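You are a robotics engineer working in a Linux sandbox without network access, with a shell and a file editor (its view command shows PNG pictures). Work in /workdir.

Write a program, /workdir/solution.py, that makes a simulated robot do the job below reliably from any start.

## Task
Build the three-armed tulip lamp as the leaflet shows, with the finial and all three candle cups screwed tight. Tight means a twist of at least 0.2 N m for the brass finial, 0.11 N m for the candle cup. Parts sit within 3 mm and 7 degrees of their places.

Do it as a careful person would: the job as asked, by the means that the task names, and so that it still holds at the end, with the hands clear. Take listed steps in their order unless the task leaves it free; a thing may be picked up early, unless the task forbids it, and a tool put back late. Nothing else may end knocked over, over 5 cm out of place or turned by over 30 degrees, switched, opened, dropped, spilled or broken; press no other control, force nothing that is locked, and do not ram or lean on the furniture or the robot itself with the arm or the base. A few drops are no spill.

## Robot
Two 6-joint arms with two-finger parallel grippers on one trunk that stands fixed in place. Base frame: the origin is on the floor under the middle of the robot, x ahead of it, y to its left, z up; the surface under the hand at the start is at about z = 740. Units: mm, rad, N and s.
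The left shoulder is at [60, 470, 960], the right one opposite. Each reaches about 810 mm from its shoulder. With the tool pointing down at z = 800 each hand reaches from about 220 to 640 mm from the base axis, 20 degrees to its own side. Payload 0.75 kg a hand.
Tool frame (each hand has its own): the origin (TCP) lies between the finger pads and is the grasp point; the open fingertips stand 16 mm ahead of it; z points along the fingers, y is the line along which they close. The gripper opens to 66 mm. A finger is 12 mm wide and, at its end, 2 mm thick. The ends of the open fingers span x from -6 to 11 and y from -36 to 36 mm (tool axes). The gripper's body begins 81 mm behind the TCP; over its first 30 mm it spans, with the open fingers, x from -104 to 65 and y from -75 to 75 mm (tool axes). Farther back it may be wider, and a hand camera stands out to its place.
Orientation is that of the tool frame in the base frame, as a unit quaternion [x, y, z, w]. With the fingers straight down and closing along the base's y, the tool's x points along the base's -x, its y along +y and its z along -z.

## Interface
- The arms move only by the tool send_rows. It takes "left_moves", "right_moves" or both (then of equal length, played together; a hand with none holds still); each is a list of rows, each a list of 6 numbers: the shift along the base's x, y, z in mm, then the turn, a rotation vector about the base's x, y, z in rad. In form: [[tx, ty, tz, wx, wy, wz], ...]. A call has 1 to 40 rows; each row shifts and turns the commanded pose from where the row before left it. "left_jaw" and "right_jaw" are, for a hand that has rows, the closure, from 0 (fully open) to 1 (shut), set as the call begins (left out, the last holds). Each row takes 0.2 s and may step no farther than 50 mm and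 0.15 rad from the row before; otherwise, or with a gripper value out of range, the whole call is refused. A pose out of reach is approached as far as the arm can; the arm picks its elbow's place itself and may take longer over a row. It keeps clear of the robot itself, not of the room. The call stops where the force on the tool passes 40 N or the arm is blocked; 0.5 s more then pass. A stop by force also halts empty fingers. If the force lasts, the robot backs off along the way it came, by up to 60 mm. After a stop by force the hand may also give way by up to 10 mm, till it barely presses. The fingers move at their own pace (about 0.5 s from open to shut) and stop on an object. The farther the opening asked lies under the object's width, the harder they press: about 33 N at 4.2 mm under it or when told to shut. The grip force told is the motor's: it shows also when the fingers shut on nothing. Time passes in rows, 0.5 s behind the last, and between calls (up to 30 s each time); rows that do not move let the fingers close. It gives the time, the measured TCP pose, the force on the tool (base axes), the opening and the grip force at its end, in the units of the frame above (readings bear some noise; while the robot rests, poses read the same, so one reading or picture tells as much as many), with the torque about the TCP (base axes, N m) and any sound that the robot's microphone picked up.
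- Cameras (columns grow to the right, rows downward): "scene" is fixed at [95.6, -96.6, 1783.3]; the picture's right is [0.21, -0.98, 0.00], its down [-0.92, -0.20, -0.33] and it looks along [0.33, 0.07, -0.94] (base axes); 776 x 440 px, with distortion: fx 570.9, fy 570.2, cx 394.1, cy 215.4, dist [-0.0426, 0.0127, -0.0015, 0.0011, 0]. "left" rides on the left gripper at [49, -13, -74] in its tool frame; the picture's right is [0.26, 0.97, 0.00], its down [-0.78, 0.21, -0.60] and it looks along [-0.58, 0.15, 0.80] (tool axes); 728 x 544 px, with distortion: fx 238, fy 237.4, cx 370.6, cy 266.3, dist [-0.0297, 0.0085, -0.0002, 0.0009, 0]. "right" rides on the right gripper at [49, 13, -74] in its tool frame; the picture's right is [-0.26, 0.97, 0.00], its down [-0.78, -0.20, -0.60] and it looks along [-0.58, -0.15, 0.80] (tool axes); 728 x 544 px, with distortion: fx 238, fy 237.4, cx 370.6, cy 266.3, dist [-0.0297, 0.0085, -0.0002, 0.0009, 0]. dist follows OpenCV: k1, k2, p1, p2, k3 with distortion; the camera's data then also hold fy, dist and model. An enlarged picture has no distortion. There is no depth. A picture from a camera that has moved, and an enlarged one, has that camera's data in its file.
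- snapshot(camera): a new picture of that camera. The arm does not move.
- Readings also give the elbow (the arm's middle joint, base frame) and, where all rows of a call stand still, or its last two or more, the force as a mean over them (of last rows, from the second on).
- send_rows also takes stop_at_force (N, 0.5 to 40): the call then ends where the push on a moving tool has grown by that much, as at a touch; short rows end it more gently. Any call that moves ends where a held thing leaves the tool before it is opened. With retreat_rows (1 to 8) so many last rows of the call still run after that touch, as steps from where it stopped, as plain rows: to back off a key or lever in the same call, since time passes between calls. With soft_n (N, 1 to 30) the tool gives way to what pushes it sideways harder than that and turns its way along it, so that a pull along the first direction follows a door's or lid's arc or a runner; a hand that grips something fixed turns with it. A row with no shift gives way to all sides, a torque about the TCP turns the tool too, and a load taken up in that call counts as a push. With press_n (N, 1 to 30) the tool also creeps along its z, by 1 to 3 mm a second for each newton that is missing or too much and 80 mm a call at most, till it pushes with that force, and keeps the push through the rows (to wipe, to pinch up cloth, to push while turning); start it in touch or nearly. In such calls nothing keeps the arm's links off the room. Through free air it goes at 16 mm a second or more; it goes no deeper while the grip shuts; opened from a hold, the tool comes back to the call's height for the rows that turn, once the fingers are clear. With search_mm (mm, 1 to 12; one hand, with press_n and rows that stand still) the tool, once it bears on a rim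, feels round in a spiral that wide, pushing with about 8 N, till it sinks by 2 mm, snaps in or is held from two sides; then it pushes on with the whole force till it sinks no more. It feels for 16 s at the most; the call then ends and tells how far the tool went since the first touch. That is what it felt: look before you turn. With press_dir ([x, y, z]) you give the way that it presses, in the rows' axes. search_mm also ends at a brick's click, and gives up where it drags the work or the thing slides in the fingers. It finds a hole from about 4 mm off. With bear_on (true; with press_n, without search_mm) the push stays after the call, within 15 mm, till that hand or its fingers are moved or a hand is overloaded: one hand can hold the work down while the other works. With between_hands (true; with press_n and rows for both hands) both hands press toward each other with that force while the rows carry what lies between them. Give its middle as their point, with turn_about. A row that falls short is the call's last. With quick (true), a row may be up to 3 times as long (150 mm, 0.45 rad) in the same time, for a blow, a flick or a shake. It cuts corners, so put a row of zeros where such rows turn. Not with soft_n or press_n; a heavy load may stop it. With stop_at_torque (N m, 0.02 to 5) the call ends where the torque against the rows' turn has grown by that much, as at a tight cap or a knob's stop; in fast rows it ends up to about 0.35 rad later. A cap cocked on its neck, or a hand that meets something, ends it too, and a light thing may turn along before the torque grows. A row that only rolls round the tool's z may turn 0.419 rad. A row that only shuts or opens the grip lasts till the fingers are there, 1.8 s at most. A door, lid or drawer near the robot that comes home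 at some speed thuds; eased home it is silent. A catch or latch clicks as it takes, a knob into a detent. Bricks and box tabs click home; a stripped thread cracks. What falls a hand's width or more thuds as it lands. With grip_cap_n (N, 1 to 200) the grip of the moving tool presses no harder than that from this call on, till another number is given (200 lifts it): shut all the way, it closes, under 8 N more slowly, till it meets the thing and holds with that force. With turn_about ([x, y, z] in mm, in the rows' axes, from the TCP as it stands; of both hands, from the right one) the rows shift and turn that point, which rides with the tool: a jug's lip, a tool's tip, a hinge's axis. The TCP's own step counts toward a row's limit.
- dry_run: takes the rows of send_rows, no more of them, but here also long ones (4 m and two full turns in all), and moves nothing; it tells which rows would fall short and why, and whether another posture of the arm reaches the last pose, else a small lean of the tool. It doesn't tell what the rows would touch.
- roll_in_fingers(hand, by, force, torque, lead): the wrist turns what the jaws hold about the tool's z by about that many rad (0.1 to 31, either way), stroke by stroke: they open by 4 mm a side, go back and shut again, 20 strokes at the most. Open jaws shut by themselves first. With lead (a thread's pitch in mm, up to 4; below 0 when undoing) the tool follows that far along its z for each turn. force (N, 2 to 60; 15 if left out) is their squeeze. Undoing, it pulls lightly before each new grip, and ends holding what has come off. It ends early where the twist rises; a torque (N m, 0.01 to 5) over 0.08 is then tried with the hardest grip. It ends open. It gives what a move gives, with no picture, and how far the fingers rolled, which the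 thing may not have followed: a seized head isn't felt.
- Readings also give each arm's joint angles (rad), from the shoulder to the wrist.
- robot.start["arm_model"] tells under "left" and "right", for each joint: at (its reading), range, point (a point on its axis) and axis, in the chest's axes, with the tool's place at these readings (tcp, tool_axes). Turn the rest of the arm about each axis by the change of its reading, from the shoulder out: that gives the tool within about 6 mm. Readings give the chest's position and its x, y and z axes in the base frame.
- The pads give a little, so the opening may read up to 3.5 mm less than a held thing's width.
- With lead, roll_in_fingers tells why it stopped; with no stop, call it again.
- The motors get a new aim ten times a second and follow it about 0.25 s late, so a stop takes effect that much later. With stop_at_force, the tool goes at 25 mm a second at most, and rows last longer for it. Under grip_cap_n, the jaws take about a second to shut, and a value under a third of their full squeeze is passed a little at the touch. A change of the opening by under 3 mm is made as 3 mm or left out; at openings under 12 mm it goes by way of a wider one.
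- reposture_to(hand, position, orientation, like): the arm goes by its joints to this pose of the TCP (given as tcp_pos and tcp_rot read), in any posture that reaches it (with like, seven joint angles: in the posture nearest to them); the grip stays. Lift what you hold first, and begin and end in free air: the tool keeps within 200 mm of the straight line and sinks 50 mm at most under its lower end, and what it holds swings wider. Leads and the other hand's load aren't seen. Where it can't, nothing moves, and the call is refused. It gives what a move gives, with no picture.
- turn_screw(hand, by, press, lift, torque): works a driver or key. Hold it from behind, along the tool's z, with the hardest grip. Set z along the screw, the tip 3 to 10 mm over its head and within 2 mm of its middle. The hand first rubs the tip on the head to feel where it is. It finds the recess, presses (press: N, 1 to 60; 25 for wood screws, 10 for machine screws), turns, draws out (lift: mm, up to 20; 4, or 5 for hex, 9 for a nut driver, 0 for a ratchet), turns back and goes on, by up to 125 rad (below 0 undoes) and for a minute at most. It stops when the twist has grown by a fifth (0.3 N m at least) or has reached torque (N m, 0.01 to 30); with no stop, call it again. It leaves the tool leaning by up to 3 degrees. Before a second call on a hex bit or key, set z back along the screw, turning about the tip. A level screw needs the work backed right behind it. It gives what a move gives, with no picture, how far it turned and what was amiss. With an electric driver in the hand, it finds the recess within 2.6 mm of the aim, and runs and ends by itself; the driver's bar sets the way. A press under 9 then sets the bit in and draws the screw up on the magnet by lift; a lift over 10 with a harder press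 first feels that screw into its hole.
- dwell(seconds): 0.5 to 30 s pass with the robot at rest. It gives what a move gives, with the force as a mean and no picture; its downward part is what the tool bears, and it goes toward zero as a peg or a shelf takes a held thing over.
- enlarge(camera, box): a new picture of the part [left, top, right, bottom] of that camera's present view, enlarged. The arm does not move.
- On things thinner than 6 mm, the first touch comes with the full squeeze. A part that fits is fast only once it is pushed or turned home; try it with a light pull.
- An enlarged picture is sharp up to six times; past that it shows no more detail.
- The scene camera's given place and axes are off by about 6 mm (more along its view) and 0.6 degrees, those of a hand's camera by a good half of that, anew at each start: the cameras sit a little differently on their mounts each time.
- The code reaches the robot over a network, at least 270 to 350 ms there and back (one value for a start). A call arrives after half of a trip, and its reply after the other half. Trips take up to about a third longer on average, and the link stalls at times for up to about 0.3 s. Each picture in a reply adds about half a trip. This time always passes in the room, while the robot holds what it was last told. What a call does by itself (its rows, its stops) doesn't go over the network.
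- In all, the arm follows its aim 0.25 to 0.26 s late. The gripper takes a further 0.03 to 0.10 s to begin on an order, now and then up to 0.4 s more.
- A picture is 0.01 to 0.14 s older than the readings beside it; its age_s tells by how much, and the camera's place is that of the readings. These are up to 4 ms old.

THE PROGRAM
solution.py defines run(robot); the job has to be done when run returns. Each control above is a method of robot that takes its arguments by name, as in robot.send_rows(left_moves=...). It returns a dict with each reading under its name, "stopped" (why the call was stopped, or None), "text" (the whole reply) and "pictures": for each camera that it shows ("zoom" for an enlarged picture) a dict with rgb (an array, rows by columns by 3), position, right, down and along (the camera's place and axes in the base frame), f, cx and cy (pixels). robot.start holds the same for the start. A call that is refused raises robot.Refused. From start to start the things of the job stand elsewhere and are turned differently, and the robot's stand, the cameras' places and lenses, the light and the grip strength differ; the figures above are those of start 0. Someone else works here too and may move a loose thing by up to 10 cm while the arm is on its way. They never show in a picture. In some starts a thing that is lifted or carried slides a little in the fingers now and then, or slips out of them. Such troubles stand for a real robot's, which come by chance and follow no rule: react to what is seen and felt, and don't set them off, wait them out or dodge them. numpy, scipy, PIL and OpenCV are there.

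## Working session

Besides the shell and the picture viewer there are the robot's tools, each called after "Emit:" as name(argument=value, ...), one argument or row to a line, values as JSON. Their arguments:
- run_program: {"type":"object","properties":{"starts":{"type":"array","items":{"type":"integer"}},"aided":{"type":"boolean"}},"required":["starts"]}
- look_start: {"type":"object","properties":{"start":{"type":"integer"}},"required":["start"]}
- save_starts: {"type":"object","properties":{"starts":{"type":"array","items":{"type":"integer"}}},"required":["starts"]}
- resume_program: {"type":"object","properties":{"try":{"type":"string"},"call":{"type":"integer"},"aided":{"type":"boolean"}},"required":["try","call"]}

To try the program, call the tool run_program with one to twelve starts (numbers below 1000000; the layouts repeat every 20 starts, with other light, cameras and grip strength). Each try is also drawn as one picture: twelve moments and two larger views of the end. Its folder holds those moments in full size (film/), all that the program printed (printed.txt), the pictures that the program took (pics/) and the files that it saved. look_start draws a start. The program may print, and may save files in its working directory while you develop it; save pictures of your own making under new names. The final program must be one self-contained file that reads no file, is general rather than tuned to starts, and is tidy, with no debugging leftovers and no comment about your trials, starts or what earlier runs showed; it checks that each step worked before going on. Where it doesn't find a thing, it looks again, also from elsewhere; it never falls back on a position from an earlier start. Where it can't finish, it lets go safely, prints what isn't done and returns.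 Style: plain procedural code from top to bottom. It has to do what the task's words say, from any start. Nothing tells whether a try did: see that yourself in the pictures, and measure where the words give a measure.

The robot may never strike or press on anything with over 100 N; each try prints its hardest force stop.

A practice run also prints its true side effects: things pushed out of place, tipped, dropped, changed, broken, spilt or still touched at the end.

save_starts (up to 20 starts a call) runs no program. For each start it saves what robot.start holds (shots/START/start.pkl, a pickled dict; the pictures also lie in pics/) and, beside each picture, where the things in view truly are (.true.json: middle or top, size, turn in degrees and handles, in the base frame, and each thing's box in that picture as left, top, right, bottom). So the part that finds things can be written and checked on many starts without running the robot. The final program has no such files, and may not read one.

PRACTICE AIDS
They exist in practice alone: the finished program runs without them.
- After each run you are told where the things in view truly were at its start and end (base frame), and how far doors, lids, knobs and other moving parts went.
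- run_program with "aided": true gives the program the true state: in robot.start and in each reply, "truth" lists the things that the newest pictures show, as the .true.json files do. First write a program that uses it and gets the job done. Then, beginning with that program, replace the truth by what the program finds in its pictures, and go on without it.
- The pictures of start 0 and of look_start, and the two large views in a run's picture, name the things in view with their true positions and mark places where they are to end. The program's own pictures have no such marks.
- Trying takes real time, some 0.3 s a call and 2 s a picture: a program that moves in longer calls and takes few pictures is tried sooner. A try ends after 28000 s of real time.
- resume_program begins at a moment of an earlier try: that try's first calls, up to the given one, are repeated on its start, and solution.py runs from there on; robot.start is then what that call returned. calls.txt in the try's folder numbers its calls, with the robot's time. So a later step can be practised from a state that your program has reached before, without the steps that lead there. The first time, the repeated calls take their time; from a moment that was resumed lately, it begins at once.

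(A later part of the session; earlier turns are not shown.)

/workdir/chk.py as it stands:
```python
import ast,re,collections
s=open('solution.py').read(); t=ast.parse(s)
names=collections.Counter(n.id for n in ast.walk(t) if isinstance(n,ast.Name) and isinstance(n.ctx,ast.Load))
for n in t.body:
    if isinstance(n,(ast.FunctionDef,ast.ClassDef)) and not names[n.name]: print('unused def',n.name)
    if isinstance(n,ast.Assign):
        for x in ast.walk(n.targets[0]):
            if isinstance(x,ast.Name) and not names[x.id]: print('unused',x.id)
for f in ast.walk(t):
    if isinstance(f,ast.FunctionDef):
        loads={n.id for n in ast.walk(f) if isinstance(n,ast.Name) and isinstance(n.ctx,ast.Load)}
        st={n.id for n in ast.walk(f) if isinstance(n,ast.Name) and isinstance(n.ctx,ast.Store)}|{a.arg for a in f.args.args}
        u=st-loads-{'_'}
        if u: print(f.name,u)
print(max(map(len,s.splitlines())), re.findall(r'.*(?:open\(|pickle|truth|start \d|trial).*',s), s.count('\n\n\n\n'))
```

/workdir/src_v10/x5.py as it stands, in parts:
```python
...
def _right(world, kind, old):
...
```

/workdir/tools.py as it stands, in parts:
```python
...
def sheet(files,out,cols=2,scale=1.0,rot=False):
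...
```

Emit:
run_program(
  starts=[70,71,72,73,74,75,76,77,78,79],
)

```text
start 70: the program ran to its end; ended at 2904 s after 1393 calls; force stops 0; side effects: none; picture: runs/047_start70/film.png
truly, at the start (base frame, mm): lamp foot middle [382.0, -139.0, 806.0], turned -118.0 degrees; turquoise bead middle [316.0, -281.0, 754.0], turned -65.0 degrees; lamp hub middle [251.0, -440.0, 756.0], turned -84.0 degrees; lamp arm middle [260.0, 115.0, 782.0], turned -90.0 degrees; drip pan middle [452.0, -5.0, 746.0], turned -90.0 degrees; short candle middle [530.0, 190.0, 780.0], turned -90.0 degrees; tulip shade middle [545.0, -278.0, 790.0], turned -61.0 degrees; lamp arm middle [315.0, 115.0, 782.0], turned -90.0 degrees; drip pan middle [468.0, 86.0, 746.0], turned -71.0 degrees; short candle middle [530.0, 130.0, 780.0], turned -90.0 degrees; tulip shade middle [606.0, -416.0, 790.0], turned -76.0 degrees; lamp arm middle [370.0, 115.0, 782.0], turned -90.0 degrees; drip pan middle [350.0, 217.0, 746.0], turned -97.0 degrees; short candle middle [530.0, 70.0, 780.0], turned -90.0 degrees; tulip shade middle [528.0, -500.0, 790.0], turned -88.0 degrees; brass finial middle [292.0, -547.0, 764.0], turned -107.0 degrees
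truly, at the end (base frame, mm): lamp foot middle [271.0, -45.0, 806.0], turned -111.0 degrees; turquoise bead middle [271.0, -45.0, 814.0], turned -44.0 degrees; lamp hub middle [277.0, -44.0, 844.0], turned -85.0 degrees; lamp arm middle [246.0, -98.0, 854.0], turned -115.0 degrees; drip pan middle [230.0, -131.0, 874.0], turned -54.0 degrees; short candle middle [216.0, 35.0, 922.0], turned 20.0 degrees; tulip shade middle [368.0, -36.0, 937.0], turned -38.0 degrees; lamp arm middle [330.0, -40.0, 854.0], turned 5.0 degrees; drip pan middle [366.0, -37.0, 874.0], turned -115.0 degrees; short candle middle [367.0, -37.0, 922.0], turned -143.0 degrees; tulip shade middle [217.0, 36.0, 937.0], turned -10.0 degrees; lamp arm middle [237.0, 4.0, 854.0], turned 125.0 degrees; drip pan middle [216.0, 33.0, 874.0], turned -77.0 degrees; short candle middle [230.0, -132.0, 922.0], turned -156.0 degrees; tulip shade middle [230.0, -132.0, 937.0], turned -34.0 degrees; brass finial middle [271.0, -45.0, 884.0], turned 60.0 degrees
The finial takes a twist of 0.32 N m.
The cup takes a twist of 0.21 N m.
The cup takes a twist of 0.20 N m.
The cup takes a twist of 0.20 N m.
The lamp is built.

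start 71: the program ran to its end; ended at 2879 s after 1385 calls; force stops 0; side effects: none; picture: runs/047_start71/film.png
truly, at the start (base frame, mm): lamp foot middle [373.0, -105.0, 806.0], turned -83.0 degrees; turquoise bead middle [213.0, -245.0, 754.0], turned -71.0 degrees; lamp hub middle [236.0, -377.0, 756.0], turned -116.0 degrees; lamp arm middle [210.0, 165.0, 782.0], turned -90.0 degrees; drip pan middle [448.0, 27.0, 746.0], turned -121.0 degrees; short candle middle [480.0, 240.0, 780.0], turned -90.0 degrees; tulip shade middle [502.0, -212.0, 790.0], turned -85.0 degrees; lamp arm middle [265.0, 165.0, 782.0], turned -90.0 degrees; drip pan middle [402.0, 113.0, 746.0], turned -86.0 degrees; short candle middle [480.0, 180.0, 780.0], turned -90.0 degrees; tulip shade middle [453.0, -323.0, 790.0], turned -54.0 degrees; lamp arm middle [320.0, 165.0, 782.0], turned -90.0 degrees; drip pan middle [363.0, 293.0, 746.0], turned -90.0 degrees; short candle middle [480.0, 120.0, 780.0], turned -90.0 degrees; tulip shade middle [508.0, -422.0, 790.0], turned -126.0 degrees; brass finial middle [304.0, -518.0, 764.0], turned -83.0 degrees
truly, at the end (base frame, mm): lamp foot middle [270.0, -34.0, 806.0], turned -77.0 degrees; turquoise bead middle [270.0, -34.0, 814.0], turned 161.0 degrees; lamp hub middle [267.0, -29.0, 844.0], turned 35.0 degrees; lamp arm middle [237.0, 15.0, 854.0], turned 125.0 degrees; drip pan middle [230.0, -120.0, 874.0], turned -132.0 degrees; short candle middle [216.0, 45.0, 922.0], turned -100.0 degrees; tulip shade middle [367.0, -25.0, 937.0], turned -64.0 degrees; lamp arm middle [245.0, -87.0, 854.0], turned -115.0 degrees; drip pan middle [365.0, -26.0, 874.0], turned -124.0 degrees; short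 candle middle [367.0, -26.0, 922.0], turned 157.0 degrees; tulip shade middle [216.0, 46.0, 937.0], turned -4.0 degrees; lamp arm middle [329.0, -29.0, 854.0], turned 5.0 degrees; drip pan middle [215.0, 44.0, 874.0], turned -56.0 degrees; short candle middle [230.0, -121.0, 922.0], turned -176.0 degrees; tulip shade middle [229.0, -122.0, 937.0], turned -77.0 degrees; brass finial middle [270.0, -34.0, 884.0], turned 101.0 degrees
The finial takes a twist of 0.34 N m.
The cup takes a twist of 0.22 N m.
The cup takes a twist of 0.20 N m.
The cup takes a twist of 0.20 N m.
The lamp is built.

start 72: the program ran to its end; ended at 3008 s after 1427 calls; force stops 0; side effects: none; picture: runs/047_start72/film.png
truly, at the start (base frame, mm): lamp foot middle [368.0, -105.0, 806.0], turned -111.0 degrees; turquoise bead middle [256.0, -315.0, 754.0], turned -78.0 degrees; lamp hub middle [258.0, -397.0, 756.0], turned -112.0 degrees; lamp arm middle [210.0, 165.0, 782.0], turned -90.0 degrees; drip pan middle [305.0, 37.0, 746.0], turned -66.0 degrees; short candle middle [480.0, 240.0, 780.0], turned -90.0 degrees; tulip shade middle [561.0, -254.0, 790.0], turned -118.0 degrees; lamp arm middle [265.0, 165.0, 782.0], turned -90.0 degrees; drip pan middle [413.0, 154.0, 746.0], turned -118.0 degrees; short candle middle [480.0, 180.0, 780.0], turned -90.0 degrees; tulip shade middle [498.0, -381.0, 790.0], turned -97.0 degrees; lamp arm middle [320.0, 165.0, 782.0], turned -90.0 degrees; drip pan middle [333.0, 279.0, 746.0], turned -116.0 degrees; short candle middle [480.0, 120.0, 780.0], turned -90.0 degrees; tulip shade middle [484.0, -513.0, 790.0], turned -114.0 degrees; brass finial middle [242.0, -488.0, 764.0], turned -88.0 degrees
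truly, at the end (base frame, mm): lamp foot middle [276.0, -43.0, 806.0], turned -107.0 degrees; turquoise bead middle [277.0, -44.0, 814.0], turned -67.0 degrees; lamp hub middle [274.0, -39.0, 844.0], turned 38.0 degrees; lamp arm middle [241.0, 4.0, 854.0], turned 128.0 degrees; drip pan middle [371.0, -30.0, 874.0], turned 159.0 degrees; short candle middle [218.0, 33.0, 922.0], turned -81.0 degrees; tulip shade middle [374.0, -30.0, 937.0], turned -80.0 degrees; lamp arm middle [255.0, -98.0, 854.0], turned -112.0 degrees; drip pan middle [241.0, -132.0, 874.0], turned 158.0 degrees; short candle middle [373.0, -30.0, 922.0], turned -132.0 degrees; tulip shade middle [218.0, 33.0, 937.0], turned -43.0 degrees; lamp arm middle [336.0, -35.0, 854.0], turned 8.0 degrees; drip pan middle [218.0, 32.0, 874.0], turned -90.0 degrees; short candle middle [241.0, -133.0, 922.0], turned -157.0 degrees; tulip shade middle [241.0, -133.0, 937.0], turned -53.0 degrees; brass finial middle [276.0, -43.0, 884.0], turned 97.0 degrees
The finial takes a twist of 0.34 N m.
the arm has slipped out of the fingers; looking again
The cup takes a twist of 0.20 N m.
The cup takes a twist of 0.20 N m.
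The cup takes a twist of 0.20 N m.
The lamp is built.

start 73: the program ran to its end; ended at 2888 s after 1425 calls; force stops 0; side effects: none; picture: runs/047_start73/film.png
truly, at the start (base frame, mm): lamp foot middle [413.0, -98.0, 806.0], turned -85.0 degrees; turquoise bead middle [339.0, -270.0, 754.0], turned -57.0 degrees; lamp hub middle [292.0, -422.0, 756.0], turned -96.0 degrees; lamp arm middle [260.0, 115.0, 782.0], turned -90.0 degrees; drip pan middle [467.0, 37.0, 746.0], turned -88.0 degrees; short candle middle [530.0, 190.0, 780.0], turned -90.0 degrees; tulip shade middle [458.0, -242.0, 790.0], turned -77.0 degrees; lamp arm middle [315.0, 115.0, 782.0], turned -90.0 degrees; drip pan middle [438.0, 111.0, 746.0], turned -93.0 degrees; short candle middle [530.0, 130.0, 780.0], turned -90.0 degrees; tulip shade middle [610.0, -326.0, 790.0], turned -114.0 degrees; lamp arm middle [370.0, 115.0, 782.0], turned -90.0 degrees; drip pan middle [441.0, 221.0, 746.0], turned -91.0 degrees; short candle middle [530.0, 70.0, 780.0], turned -90.0 degrees; tulip shade middle [597.0, -501.0, 790.0], turned -123.0 degrees; brass finial middle [224.0, -412.0, 764.0], turned -57.0 degrees
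truly, at the end (base frame, mm): lamp foot middle [263.0, -34.0, 806.0], turned -90.0 degrees; turquoise bead middle [263.0, -34.0, 814.0], turned -134.0 degrees; lamp hub middle [268.0, -34.0, 844.0], turned -79.0 degrees; lamp arm middle [244.0, -91.0, 854.0], turned -109.0 degrees; drip pan middle [232.0, -125.0, 874.0], turned -133.0 degrees; short candle middle [199.0, 37.0, 922.0], turned -109.0 degrees; tulip shade middle [357.0, -15.0, 937.0], turned -50.0 degrees; lamp arm middle [321.0, -23.0, 854.0], turned 11.0 degrees; drip pan middle [355.0, -16.0, 874.0], turned -107.0 degrees; short candle middle [357.0, -16.0, 922.0], turned -95.0 degrees; tulip shade middle [198.0, 38.0, 937.0], turned -58.0 degrees; lamp arm middle [223.0, 10.0, 854.0], turned 132.0 degrees; drip pan middle [199.0, 36.0, 874.0], turned 159.0 degrees; short candle middle [232.0, -127.0, 922.0], turned -170.0 degrees; tulip shade middle [232.0, -126.0, 937.0], turned -67.0 degrees; brass finial middle [263.0, -34.0, 884.0], turned 128.0 degrees
The finial takes a twist of 0.34 N m.
The cup takes a twist of 0.20 N m.
The cup takes a twist of 0.21 N m.
The cup takes a twist of 0.20 N m.
The lamp is built.

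start 74: the program ran to its end; ended at 2934 s after 1375 calls; force stops 0; side effects: none; picture: runs/047_start74/film.png
truly, at the start (base frame, mm): lamp foot middle [442.0, -123.0, 806.0], turned -63.0 degrees; turquoise bead middle [311.0, -342.0, 754.0], turned -81.0 degrees; lamp hub middle [295.0, -430.0, 756.0], turned -77.0 degrees; lamp arm middle [260.0, 115.0, 782.0], turned -90.0 degrees; drip pan middle [459.0, 41.0, 746.0], turned -76.0 degrees; short candle middle [530.0, 190.0, 780.0], turned -90.0 degrees; tulip shade middle [541.0, -295.0, 790.0], turned -55.0 degrees; lamp arm middle [315.0, 115.0, 782.0], turned -90.0 degrees; drip pan middle [470.0, 141.0, 746.0], turned -104.0 degrees; short candle middle [530.0, 130.0, 780.0], turned -90.0 degrees; tulip shade middle [534.0, -404.0, 790.0], turned -56.0 degrees; lamp arm middle [370.0, 115.0, 782.0], turned -90.0 degrees; drip pan middle [405.0, 266.0, 746.0], turned -119.0 degrees; short candle middle [530.0, 70.0, 780.0], turned -90.0 degrees; tulip shade middle [530.0, -502.0, 790.0], turned -98.0 degrees; brass finial middle [262.0, -521.0, 764.0], turned -108.0 degrees
truly, at the end (base frame, mm): lamp foot middle [261.0, -38.0, 806.0], turned -68.0 degrees; turquoise bead middle [262.0, -38.0, 814.0], turned -67.0 degrees; lamp hub middle [258.0, -34.0, 844.0], turned 36.0 degrees; lamp arm middle [237.0, -92.0, 854.0], turned -114.0 degrees; drip pan middle [222.0, -125.0, 874.0], turned -115.0 degrees; short candle middle [204.0, 40.0, 922.0], turned -127.0 degrees; tulip shade middle [358.0, -27.0, 937.0], turned -1.0 degrees; lamp arm middle [320.0, -32.0, 854.0], turned 6.0 degrees; drip pan middle [356.0, -28.0, 874.0], turned -144.0 degrees; short candle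 middle [357.0, -28.0, 922.0], turned -83.0 degrees; tulip shade middle [204.0, 40.0, 937.0], turned 88.0 degrees; lamp arm middle [226.0, 10.0, 854.0], turned 126.0 degrees; drip pan middle [205.0, 39.0, 874.0], turned -114.0 degrees; short candle middle [222.0, -126.0, 922.0], turned -161.0 degrees; tulip shade middle [222.0, -126.0, 937.0], turned -32.0 degrees; brass finial middle [261.0, -38.0, 884.0], turned 59.0 degrees
The finial takes a twist of 0.36 N m.
The cup takes a twist of 0.20 N m.
The cup takes a twist of 0.20 N m.
The cup takes a twist of 0.20 N m.
The lamp is built.

start 75: the program ran to its end; ended at 3009 s after 1420 calls; force stops 0; side effects: none; picture: runs/047_start75/film.png
truly, at the start (base frame, mm): lamp foot middle [432.0, -69.0, 806.0], turned -68.0 degrees; turquoise bead middle [334.0, -276.0, 754.0], turned -97.0 degrees; lamp hub middle [235.0, -387.0, 756.0], turned -85.0 degrees; lamp arm middle [260.0, 165.0, 782.0], turned -90.0 degrees; drip pan middle [424.0, 107.0, 746.0], turned -88.0 degrees; short candle middle [530.0, 240.0, 780.0], turned -90.0 degrees; tulip shade middle [626.0, -245.0, 790.0], turned -114.0 degrees; lamp arm middle [315.0, 165.0, 782.0], turned -90.0 degrees; drip pan middle [435.0, 183.0, 746.0], turned -103.0 degrees; short candle middle [530.0, 180.0, 780.0], turned -90.0 degrees; tulip shade middle [479.0, -310.0, 790.0], turned -112.0 degrees; lamp arm middle [370.0, 165.0, 782.0], turned -90.0 degrees; drip pan middle [488.0, 302.0, 746.0], turned -71.0 degrees; short candle middle [530.0, 120.0, 780.0], turned -90.0 degrees; tulip shade middle [536.0, -452.0, 790.0], turned -89.0 degrees; brass finial middle [280.0, -464.0, 764.0], turned -57.0 degrees
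truly, at the end (base frame, mm): lamp foot middle [263.0, -31.0, 806.0], turned -95.0 degrees; turquoise bead middle [264.0, -30.0, 814.0], turned -135.0 degrees; lamp hub middle [270.0, -30.0, 844.0], turned -85.0 degrees; lamp arm middle [239.0, -84.0, 854.0], turned -115.0 degrees; drip pan middle [223.0, -118.0, 874.0], turned -143.0 degrees; short candle middle [209.0, 49.0, 922.0], turned 6.0 degrees; tulip shade middle [209.0, 50.0, 937.0], turned -61.0 degrees; lamp arm middle [323.0, -26.0, 854.0], turned 5.0 degrees; drip pan middle [210.0, 48.0, 874.0], turned -173.0 degrees; short candle middle [360.0, -22.0, 922.0], turned -115.0 degrees; tulip shade middle [360.0, -22.0, 937.0], turned -78.0 degrees; lamp arm middle [230.0, 18.0, 854.0], turned 125.0 degrees; drip pan middle [359.0, -23.0, 874.0], turned -51.0 degrees; short candle middle [223.0, -118.0, 922.0], turned -161.0 degrees; tulip shade middle [223.0, -118.0, 937.0], turned -38.0 degrees; brass finial middle [263.0, -31.0, 884.0], turned 124.0 degrees
The finial takes a twist of 0.29 N m.
The cup takes a twist of 0.20 N m.
The cup takes a twist of 0.20 N m.
The cup takes a twist of 0.21 N m.
The lamp is built.

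start 76: the program ran to its end; ended at 2821 s after 1353 calls; force stops 0; side effects: none; picture: runs/047_start76/film.png
truly, at the start (base frame, mm): lamp foot middle [434.0, -94.0, 806.0], turned -122.0 degrees; turquoise bead middle [329.0, -321.0, 754.0], turned -95.0 degrees; lamp hub middle [240.0, -394.0, 756.0], turned -104.0 degrees; lamp arm middle [260.0, 165.0, 782.0], turned -90.0 degrees; drip pan middle [449.0, 80.0, 746.0], turned -110.0 degrees; short candle middle [530.0, 240.0, 780.0], turned -90.0 degrees; tulip shade middle [537.0, -277.0, 790.0], turned -94.0 degrees; lamp arm middle [315.0, 165.0, 782.0], turned -90.0 degrees; drip pan middle [458.0, 189.0, 746.0], turned -68.0 degrees; short candle middle [530.0, 180.0, 780.0], turned -90.0 degrees; tulip shade middle [621.0, -374.0, 790.0], turned -77.0 degrees; lamp arm middle [370.0, 165.0, 782.0], turned -90.0 degrees; drip pan middle [383.0, 316.0, 746.0], turned -118.0 degrees; short candle middle [530.0, 120.0, 780.0], turned -90.0 degrees; tulip shade middle [499.0, -481.0, 790.0], turned -70.0 degrees; brass finial middle [302.0, -486.0, 764.0], turned -111.0 degrees
truly, at the end (base frame, mm): lamp foot middle [266.0, -32.0, 806.0], turned -124.0 degrees; turquoise bead middle [266.0, -31.0, 814.0], turned -51.0 degrees; lamp hub middle [272.0, -30.0, 844.0], turned -82.0 degrees; lamp arm middle [244.0, -86.0, 854.0], turned -112.0 degrees; drip pan middle [231.0, -120.0, 874.0], turned -163.0 degrees; short candle middle [207.0, 45.0, 922.0], turned -127.0 degrees; tulip shade middle [363.0, -17.0, 937.0], turned -56.0 degrees; lamp arm middle [325.0, -23.0, 854.0], turned 8.0 degrees; drip pan middle [361.0, -18.0, 874.0], turned -105.0 degrees; short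 candle middle [362.0, -18.0, 922.0], turned -172.0 degrees; tulip shade middle [206.0, 45.0, 937.0], turned -27.0 degrees; lamp arm middle [230.0, 15.0, 854.0], turned 128.0 degrees; drip pan middle [207.0, 44.0, 874.0], turned -152.0 degrees; short candle middle [230.0, -121.0, 922.0], turned -157.0 degrees; tulip shade middle [230.0, -120.0, 937.0], turned -20.0 degrees; brass finial middle [266.0, -32.0, 884.0], turned 26.0 degrees
The finial takes a twist of 0.34 N m.
The cup takes a twist of 0.20 N m.
The cup takes a twist of 0.20 N m.
The cup takes a twist of 0.20 N m.
The lamp is built.

start 77: the program ran to its end; ended at 2822 s after 1346 calls; force stops 0; side effects: none; picture: runs/047_start77/film.png
truly, at the start (base frame, mm): lamp foot middle [429.0, -45.0, 806.0], turned -74.0 degrees; turquoise bead middle [403.0, -214.0, 754.0], turned -62.0 degrees; lamp hub middle [331.0, -361.0, 756.0], turned -89.0 degrees; lamp arm middle [260.0, 165.0, 782.0], turned -90.0 degrees; drip pan middle [468.0, 101.0, 746.0], turned -81.0 degrees; short candle middle [530.0, 240.0, 780.0], turned -90.0 degrees; tulip shade middle [525.0, -215.0, 790.0], turned -109.0 degrees; lamp arm middle [315.0, 165.0, 782.0], turned -90.0 degrees; drip pan middle [469.0, 183.0, 746.0], turned -94.0 degrees; short candle middle [530.0, 180.0, 780.0], turned -90.0 degrees; tulip shade middle [493.0, -345.0, 790.0], turned -95.0 degrees; lamp arm middle [370.0, 165.0, 782.0], turned -90.0 degrees; drip pan middle [492.0, 317.0, 746.0], turned -55.0 degrees; short candle middle [530.0, 120.0, 780.0], turned -90.0 degrees; tulip shade middle [583.0, -354.0, 790.0], turned -78.0 degrees; brass finial middle [228.0, -395.0, 764.0], turned -70.0 degrees
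truly, at the end (base frame, mm): lamp foot middle [275.0, -44.0, 806.0], turned -80.0 degrees; turquoise bead middle [275.0, -44.0, 814.0], turned 173.0 degrees; lamp hub middle [281.0, -43.0, 844.0], turned -82.0 degrees; lamp arm middle [253.0, -98.0, 854.0], turned -112.0 degrees; drip pan middle [240.0, -132.0, 874.0], turned 150.0 degrees; short candle middle [216.0, 33.0, 922.0], turned -68.0 degrees; tulip shade middle [372.0, -30.0, 937.0], turned -86.0 degrees; lamp arm middle [334.0, -35.0, 854.0], turned 8.0 degrees; drip pan middle [370.0, -31.0, 874.0], turned -133.0 degrees; short candle middle [371.0, -30.0, 922.0], turned -95.0 degrees; tulip shade middle [217.0, 33.0, 937.0], turned -42.0 degrees; lamp arm middle [239.0, 3.0, 854.0], turned 128.0 degrees; drip pan middle [217.0, 32.0, 874.0], turned -20.0 degrees; short candle middle [239.0, -133.0, 922.0], turned -161.0 degrees; tulip shade middle [239.0, -133.0, 937.0], turned -28.0 degrees; brass finial middle [275.0, -44.0, 884.0], turned 113.0 degrees
The finial takes a twist of 0.34 N m.
The cup takes a twist of 0.23 N m.
The cup takes a twist of 0.20 N m.
The cup takes a twist of 0.22 N m.
the shade is no longer where it was; looking again
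The lamp is built.

start 78: the program ran to its end; ended at 2916 s after 1414 calls; force stops 0; side effects: none; picture: runs/047_start78/film.png
truly, at the start (base frame, mm): lamp foot middle [438.0, -73.0, 806.0], turned -114.0 degrees; turquoise bead middle [232.0, -253.0, 754.0], turned -67.0 degrees; lamp hub middle [316.0, -390.0, 756.0], turned -110.0 degrees; lamp arm middle [260.0, 165.0, 782.0], turned -90.0 degrees; drip pan middle [434.0, 70.0, 746.0], turned -99.0 degrees; short candle middle [530.0, 240.0, 780.0], turned -90.0 degrees; tulip shade middle [506.0, -253.0, 790.0], turned -70.0 degrees; lamp arm middle [315.0, 165.0, 782.0], turned -90.0 degrees; drip pan middle [462.0, 188.0, 746.0], turned -106.0 degrees; short candle middle [530.0, 180.0, 780.0], turned -90.0 degrees; tulip shade middle [566.0, -355.0, 790.0], turned -83.0 degrees; lamp arm middle [370.0, 165.0, 782.0], turned -90.0 degrees; drip pan middle [427.0, 272.0, 746.0], turned -70.0 degrees; short candle middle [530.0, 120.0, 780.0], turned -90.0 degrees; tulip shade middle [548.0, -485.0, 790.0], turned -57.0 degrees; brass finial middle [217.0, -373.0, 764.0], turned -92.0 degrees
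truly, at the end (base frame, mm): lamp foot middle [276.0, -45.0, 806.0], turned -136.0 degrees; turquoise bead middle [276.0, -44.0, 814.0], turned 143.0 degrees; lamp hub middle [282.0, -44.0, 844.0], turned -82.0 degrees; lamp arm middle [254.0, -100.0, 854.0], turned -111.0 degrees; drip pan middle [242.0, -134.0, 874.0], turned -138.0 degrees; short candle middle [216.0, 31.0, 922.0], turned -126.0 degrees; tulip shade middle [371.0, -31.0, 937.0], turned -63.0 degrees; lamp arm middle [335.0, -36.0, 854.0], turned 8.0 degrees; drip pan middle [370.0, -31.0, 874.0], turned -126.0 degrees; short candle middle [372.0, -30.0, 922.0], turned -98.0 degrees; tulip shade middle [217.0, 32.0, 937.0], turned -31.0 degrees; lamp arm middle [239.0, 2.0, 854.0], turned 128.0 degrees; drip pan middle [216.0, 30.0, 874.0], turned 10.0 degrees; short candle middle [241.0, -135.0, 922.0], turned -175.0 degrees; tulip shade middle [241.0, -134.0, 937.0], turned -4.0 degrees; brass finial middle [276.0, -45.0, 884.0], turned 77.0 degrees
The finial takes a twist of 0.34 N m.
The cup takes a twist of 0.22 N m.
The cup takes a twist of 0.21 N m.
The cup takes a twist of 0.20 N m.
The lamp is built.

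start 79: the program ran to its end; ended at 2770 s after 1371 calls; force stops 0; side effects: none; picture: runs/047_start79/film.png
truly, at the start (base frame, mm): lamp foot middle [395.0, -140.0, 806.0], turned -69.0 degrees; turquoise bead middle [324.0, -330.0, 754.0], turned -99.0 degrees; lamp hub middle [232.0, -415.0, 756.0], turned -88.0 degrees; lamp arm middle [260.0, 115.0, 782.0], turned -90.0 degrees; drip pan middle [443.0, 13.0, 746.0], turned -53.0 degrees; short candle middle [530.0, 190.0, 780.0], turned -90.0 degrees; tulip shade middle [594.0, -235.0, 790.0], turned -100.0 degrees; lamp arm middle [315.0, 115.0, 782.0], turned -90.0 degrees; drip pan middle [471.0, 142.0, 746.0], turned -106.0 degrees; short candle middle [530.0, 130.0, 780.0], turned -90.0 degrees; tulip shade middle [475.0, -405.0, 790.0], turned -63.0 degrees; lamp arm middle [370.0, 115.0, 782.0], turned -90.0 degrees; drip pan middle [447.0, 262.0, 746.0], turned -64.0 degrees; short candle middle [530.0, 70.0, 780.0], turned -90.0 degrees; tulip shade middle [557.0, -547.0, 790.0], turned -98.0 degrees; brass finial middle [342.0, -432.0, 764.0], turned -75.0 degrees
truly, at the end (base frame, mm): lamp foot middle [264.0, -31.0, 806.0], turned -66.0 degrees; turquoise bead middle [264.0, -31.0, 814.0], turned -77.0 degrees; lamp hub middle [270.0, -30.0, 844.0], turned -85.0 degrees; lamp arm middle [240.0, -85.0, 854.0], turned -115.0 degrees; drip pan middle [224.0, -118.0, 874.0], turned -20.0 degrees; short candle middle [208.0, 48.0, 922.0], turned -99.0 degrees; tulip shade middle [361.0, -22.0, 937.0], turned -80.0 degrees; lamp arm middle [323.0, -25.0, 854.0], turned 5.0 degrees; drip pan middle [359.0, -22.0, 874.0], turned -141.0 degrees; short candle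 middle [361.0, -22.0, 922.0], turned -86.0 degrees; tulip shade middle [208.0, 48.0, 937.0], turned 2.0 degrees; lamp arm middle [230.0, 17.0, 854.0], turned 125.0 degrees; drip pan middle [209.0, 47.0, 874.0], turned -136.0 degrees; short candle middle [224.0, -119.0, 922.0], turned -175.0 degrees; tulip shade middle [225.0, -119.0, 937.0], turned 15.0 degrees; brass finial middle [264.0, -31.0, 884.0], turned 136.0 degrees
The finial takes a twist of 0.31 N m.
The cup takes a twist of 0.23 N m.
The cup takes a twist of 0.20 N m.
The cup takes a twist of 0.21 N m.
The lamp is built.
```

```bash
cd /workdir && md5sum solution.py final_v10.py runs/047_start7{0,9}/solution.py && python3 chk.py && python3 - <<'E'
from tools import *
ims=[]
for s in range(70,80):
    d='runs/047_start%d/pics/'%s
    N=sorted(glob.glob(d+'*_right.png'),key=lambda f:int(os.path.basename(f).split('_')[0]))
    im=cv2.imread(N[-1])[::-1,::-1].copy(); cv2.putText(im,str(s),(8,40),0,1.3,(0,255,255),3); ims.append(im)
sheet(ims,'v/a.png',4,0.52)
E
```

```text
f95d46453a28ed3a094fbd60a929f482  solution.py
f95d46453a28ed3a094fbd60a929f482  final_v10.py
f95d46453a28ed3a094fbd60a929f482  runs/047_start70/solution.py
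f95d46453a28ed3a094fbd60a929f482  runs/047_start79/solution.py
unused def run
154 [] 0
```

View /workdir/v/a.png

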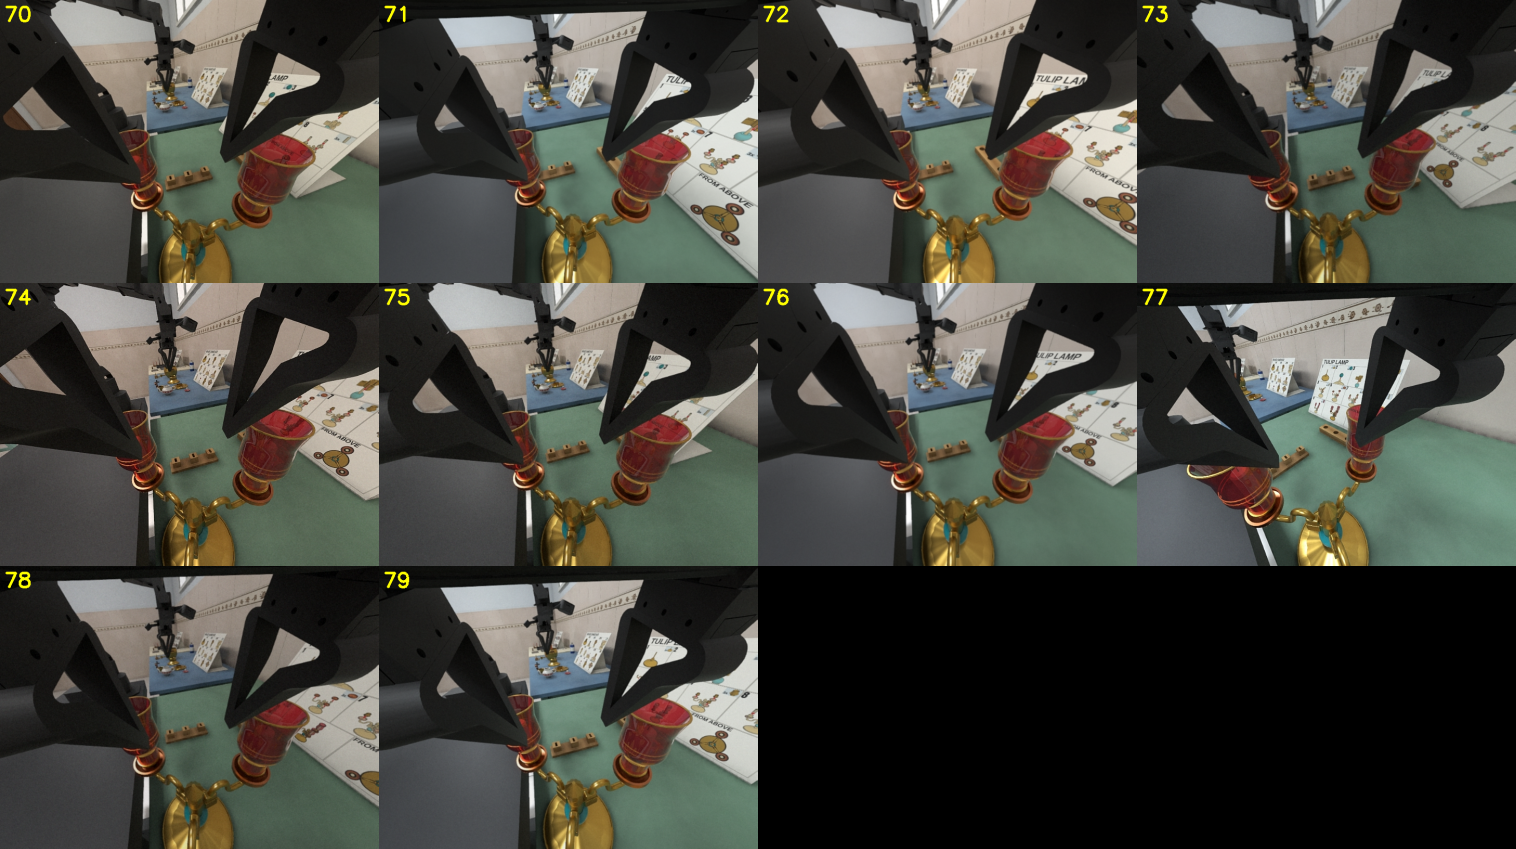

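View /workdir/runs/047_start72/film.png

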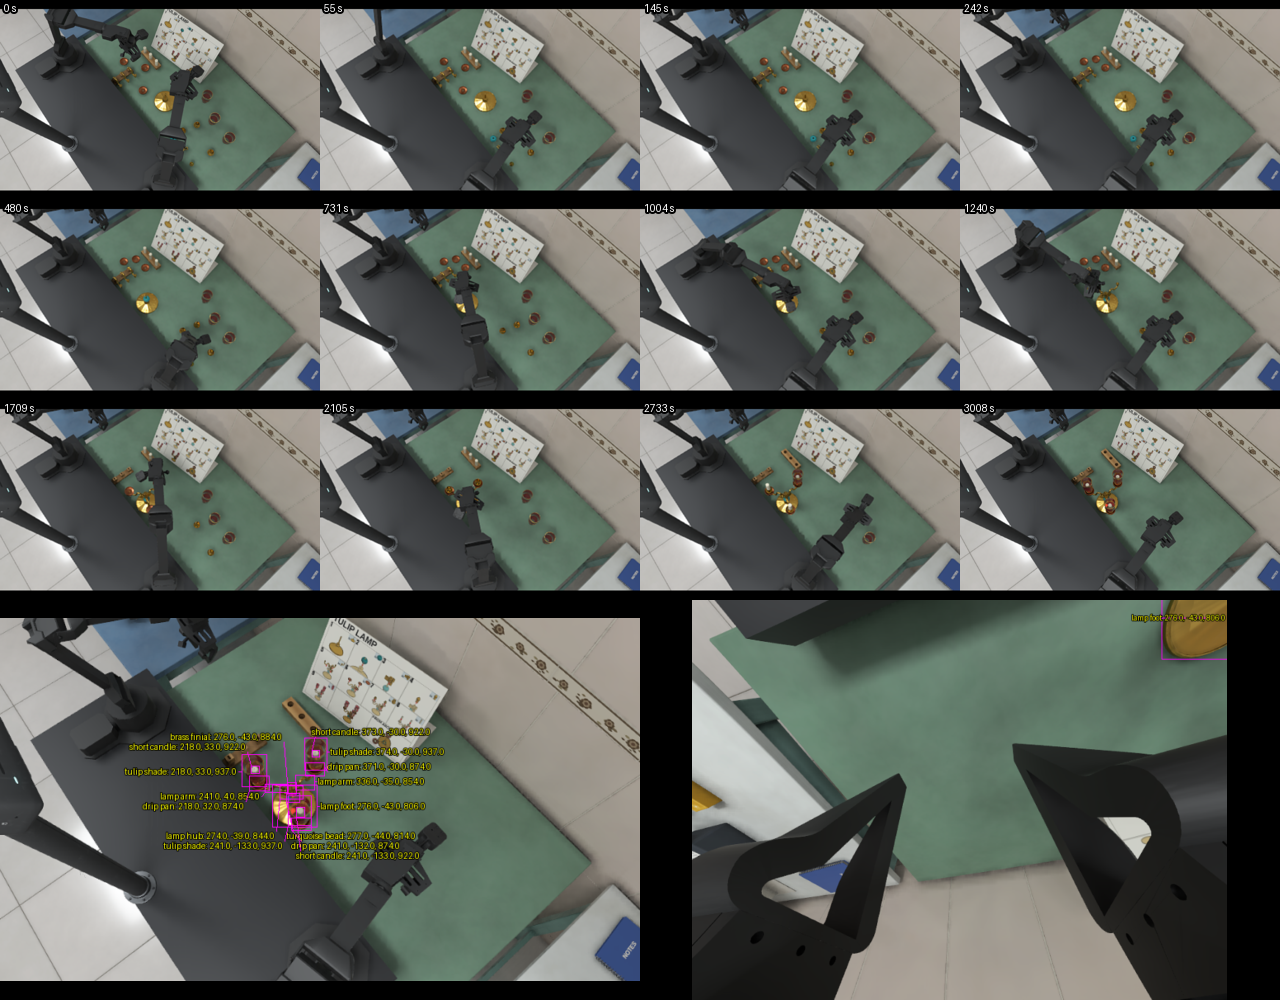

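```bash
cd /workdir && md5sum solution.py final_v10.py && python3 -m py_compile solution.py && echo compiles && wc -l solution.py && grep -nE "open\(|truth|pickle|imwrite|np\.save|np\.load" solution.py; ls -d */ | tail -20
```

```text
f95d46453a28ed3a094fbd60a929f482  solution.py
f95d46453a28ed3a094fbd60a929f482  final_v10.py
compiles
2245 solution.py
__pycache__/
pics/
runs/
shots/
src/
src_v1/
src_v10/
src_v2/
src_v3/
src_v4/
src_v5/
src_v6/
src_v7/
src_v8/
src_v9/
start0/
v/
```

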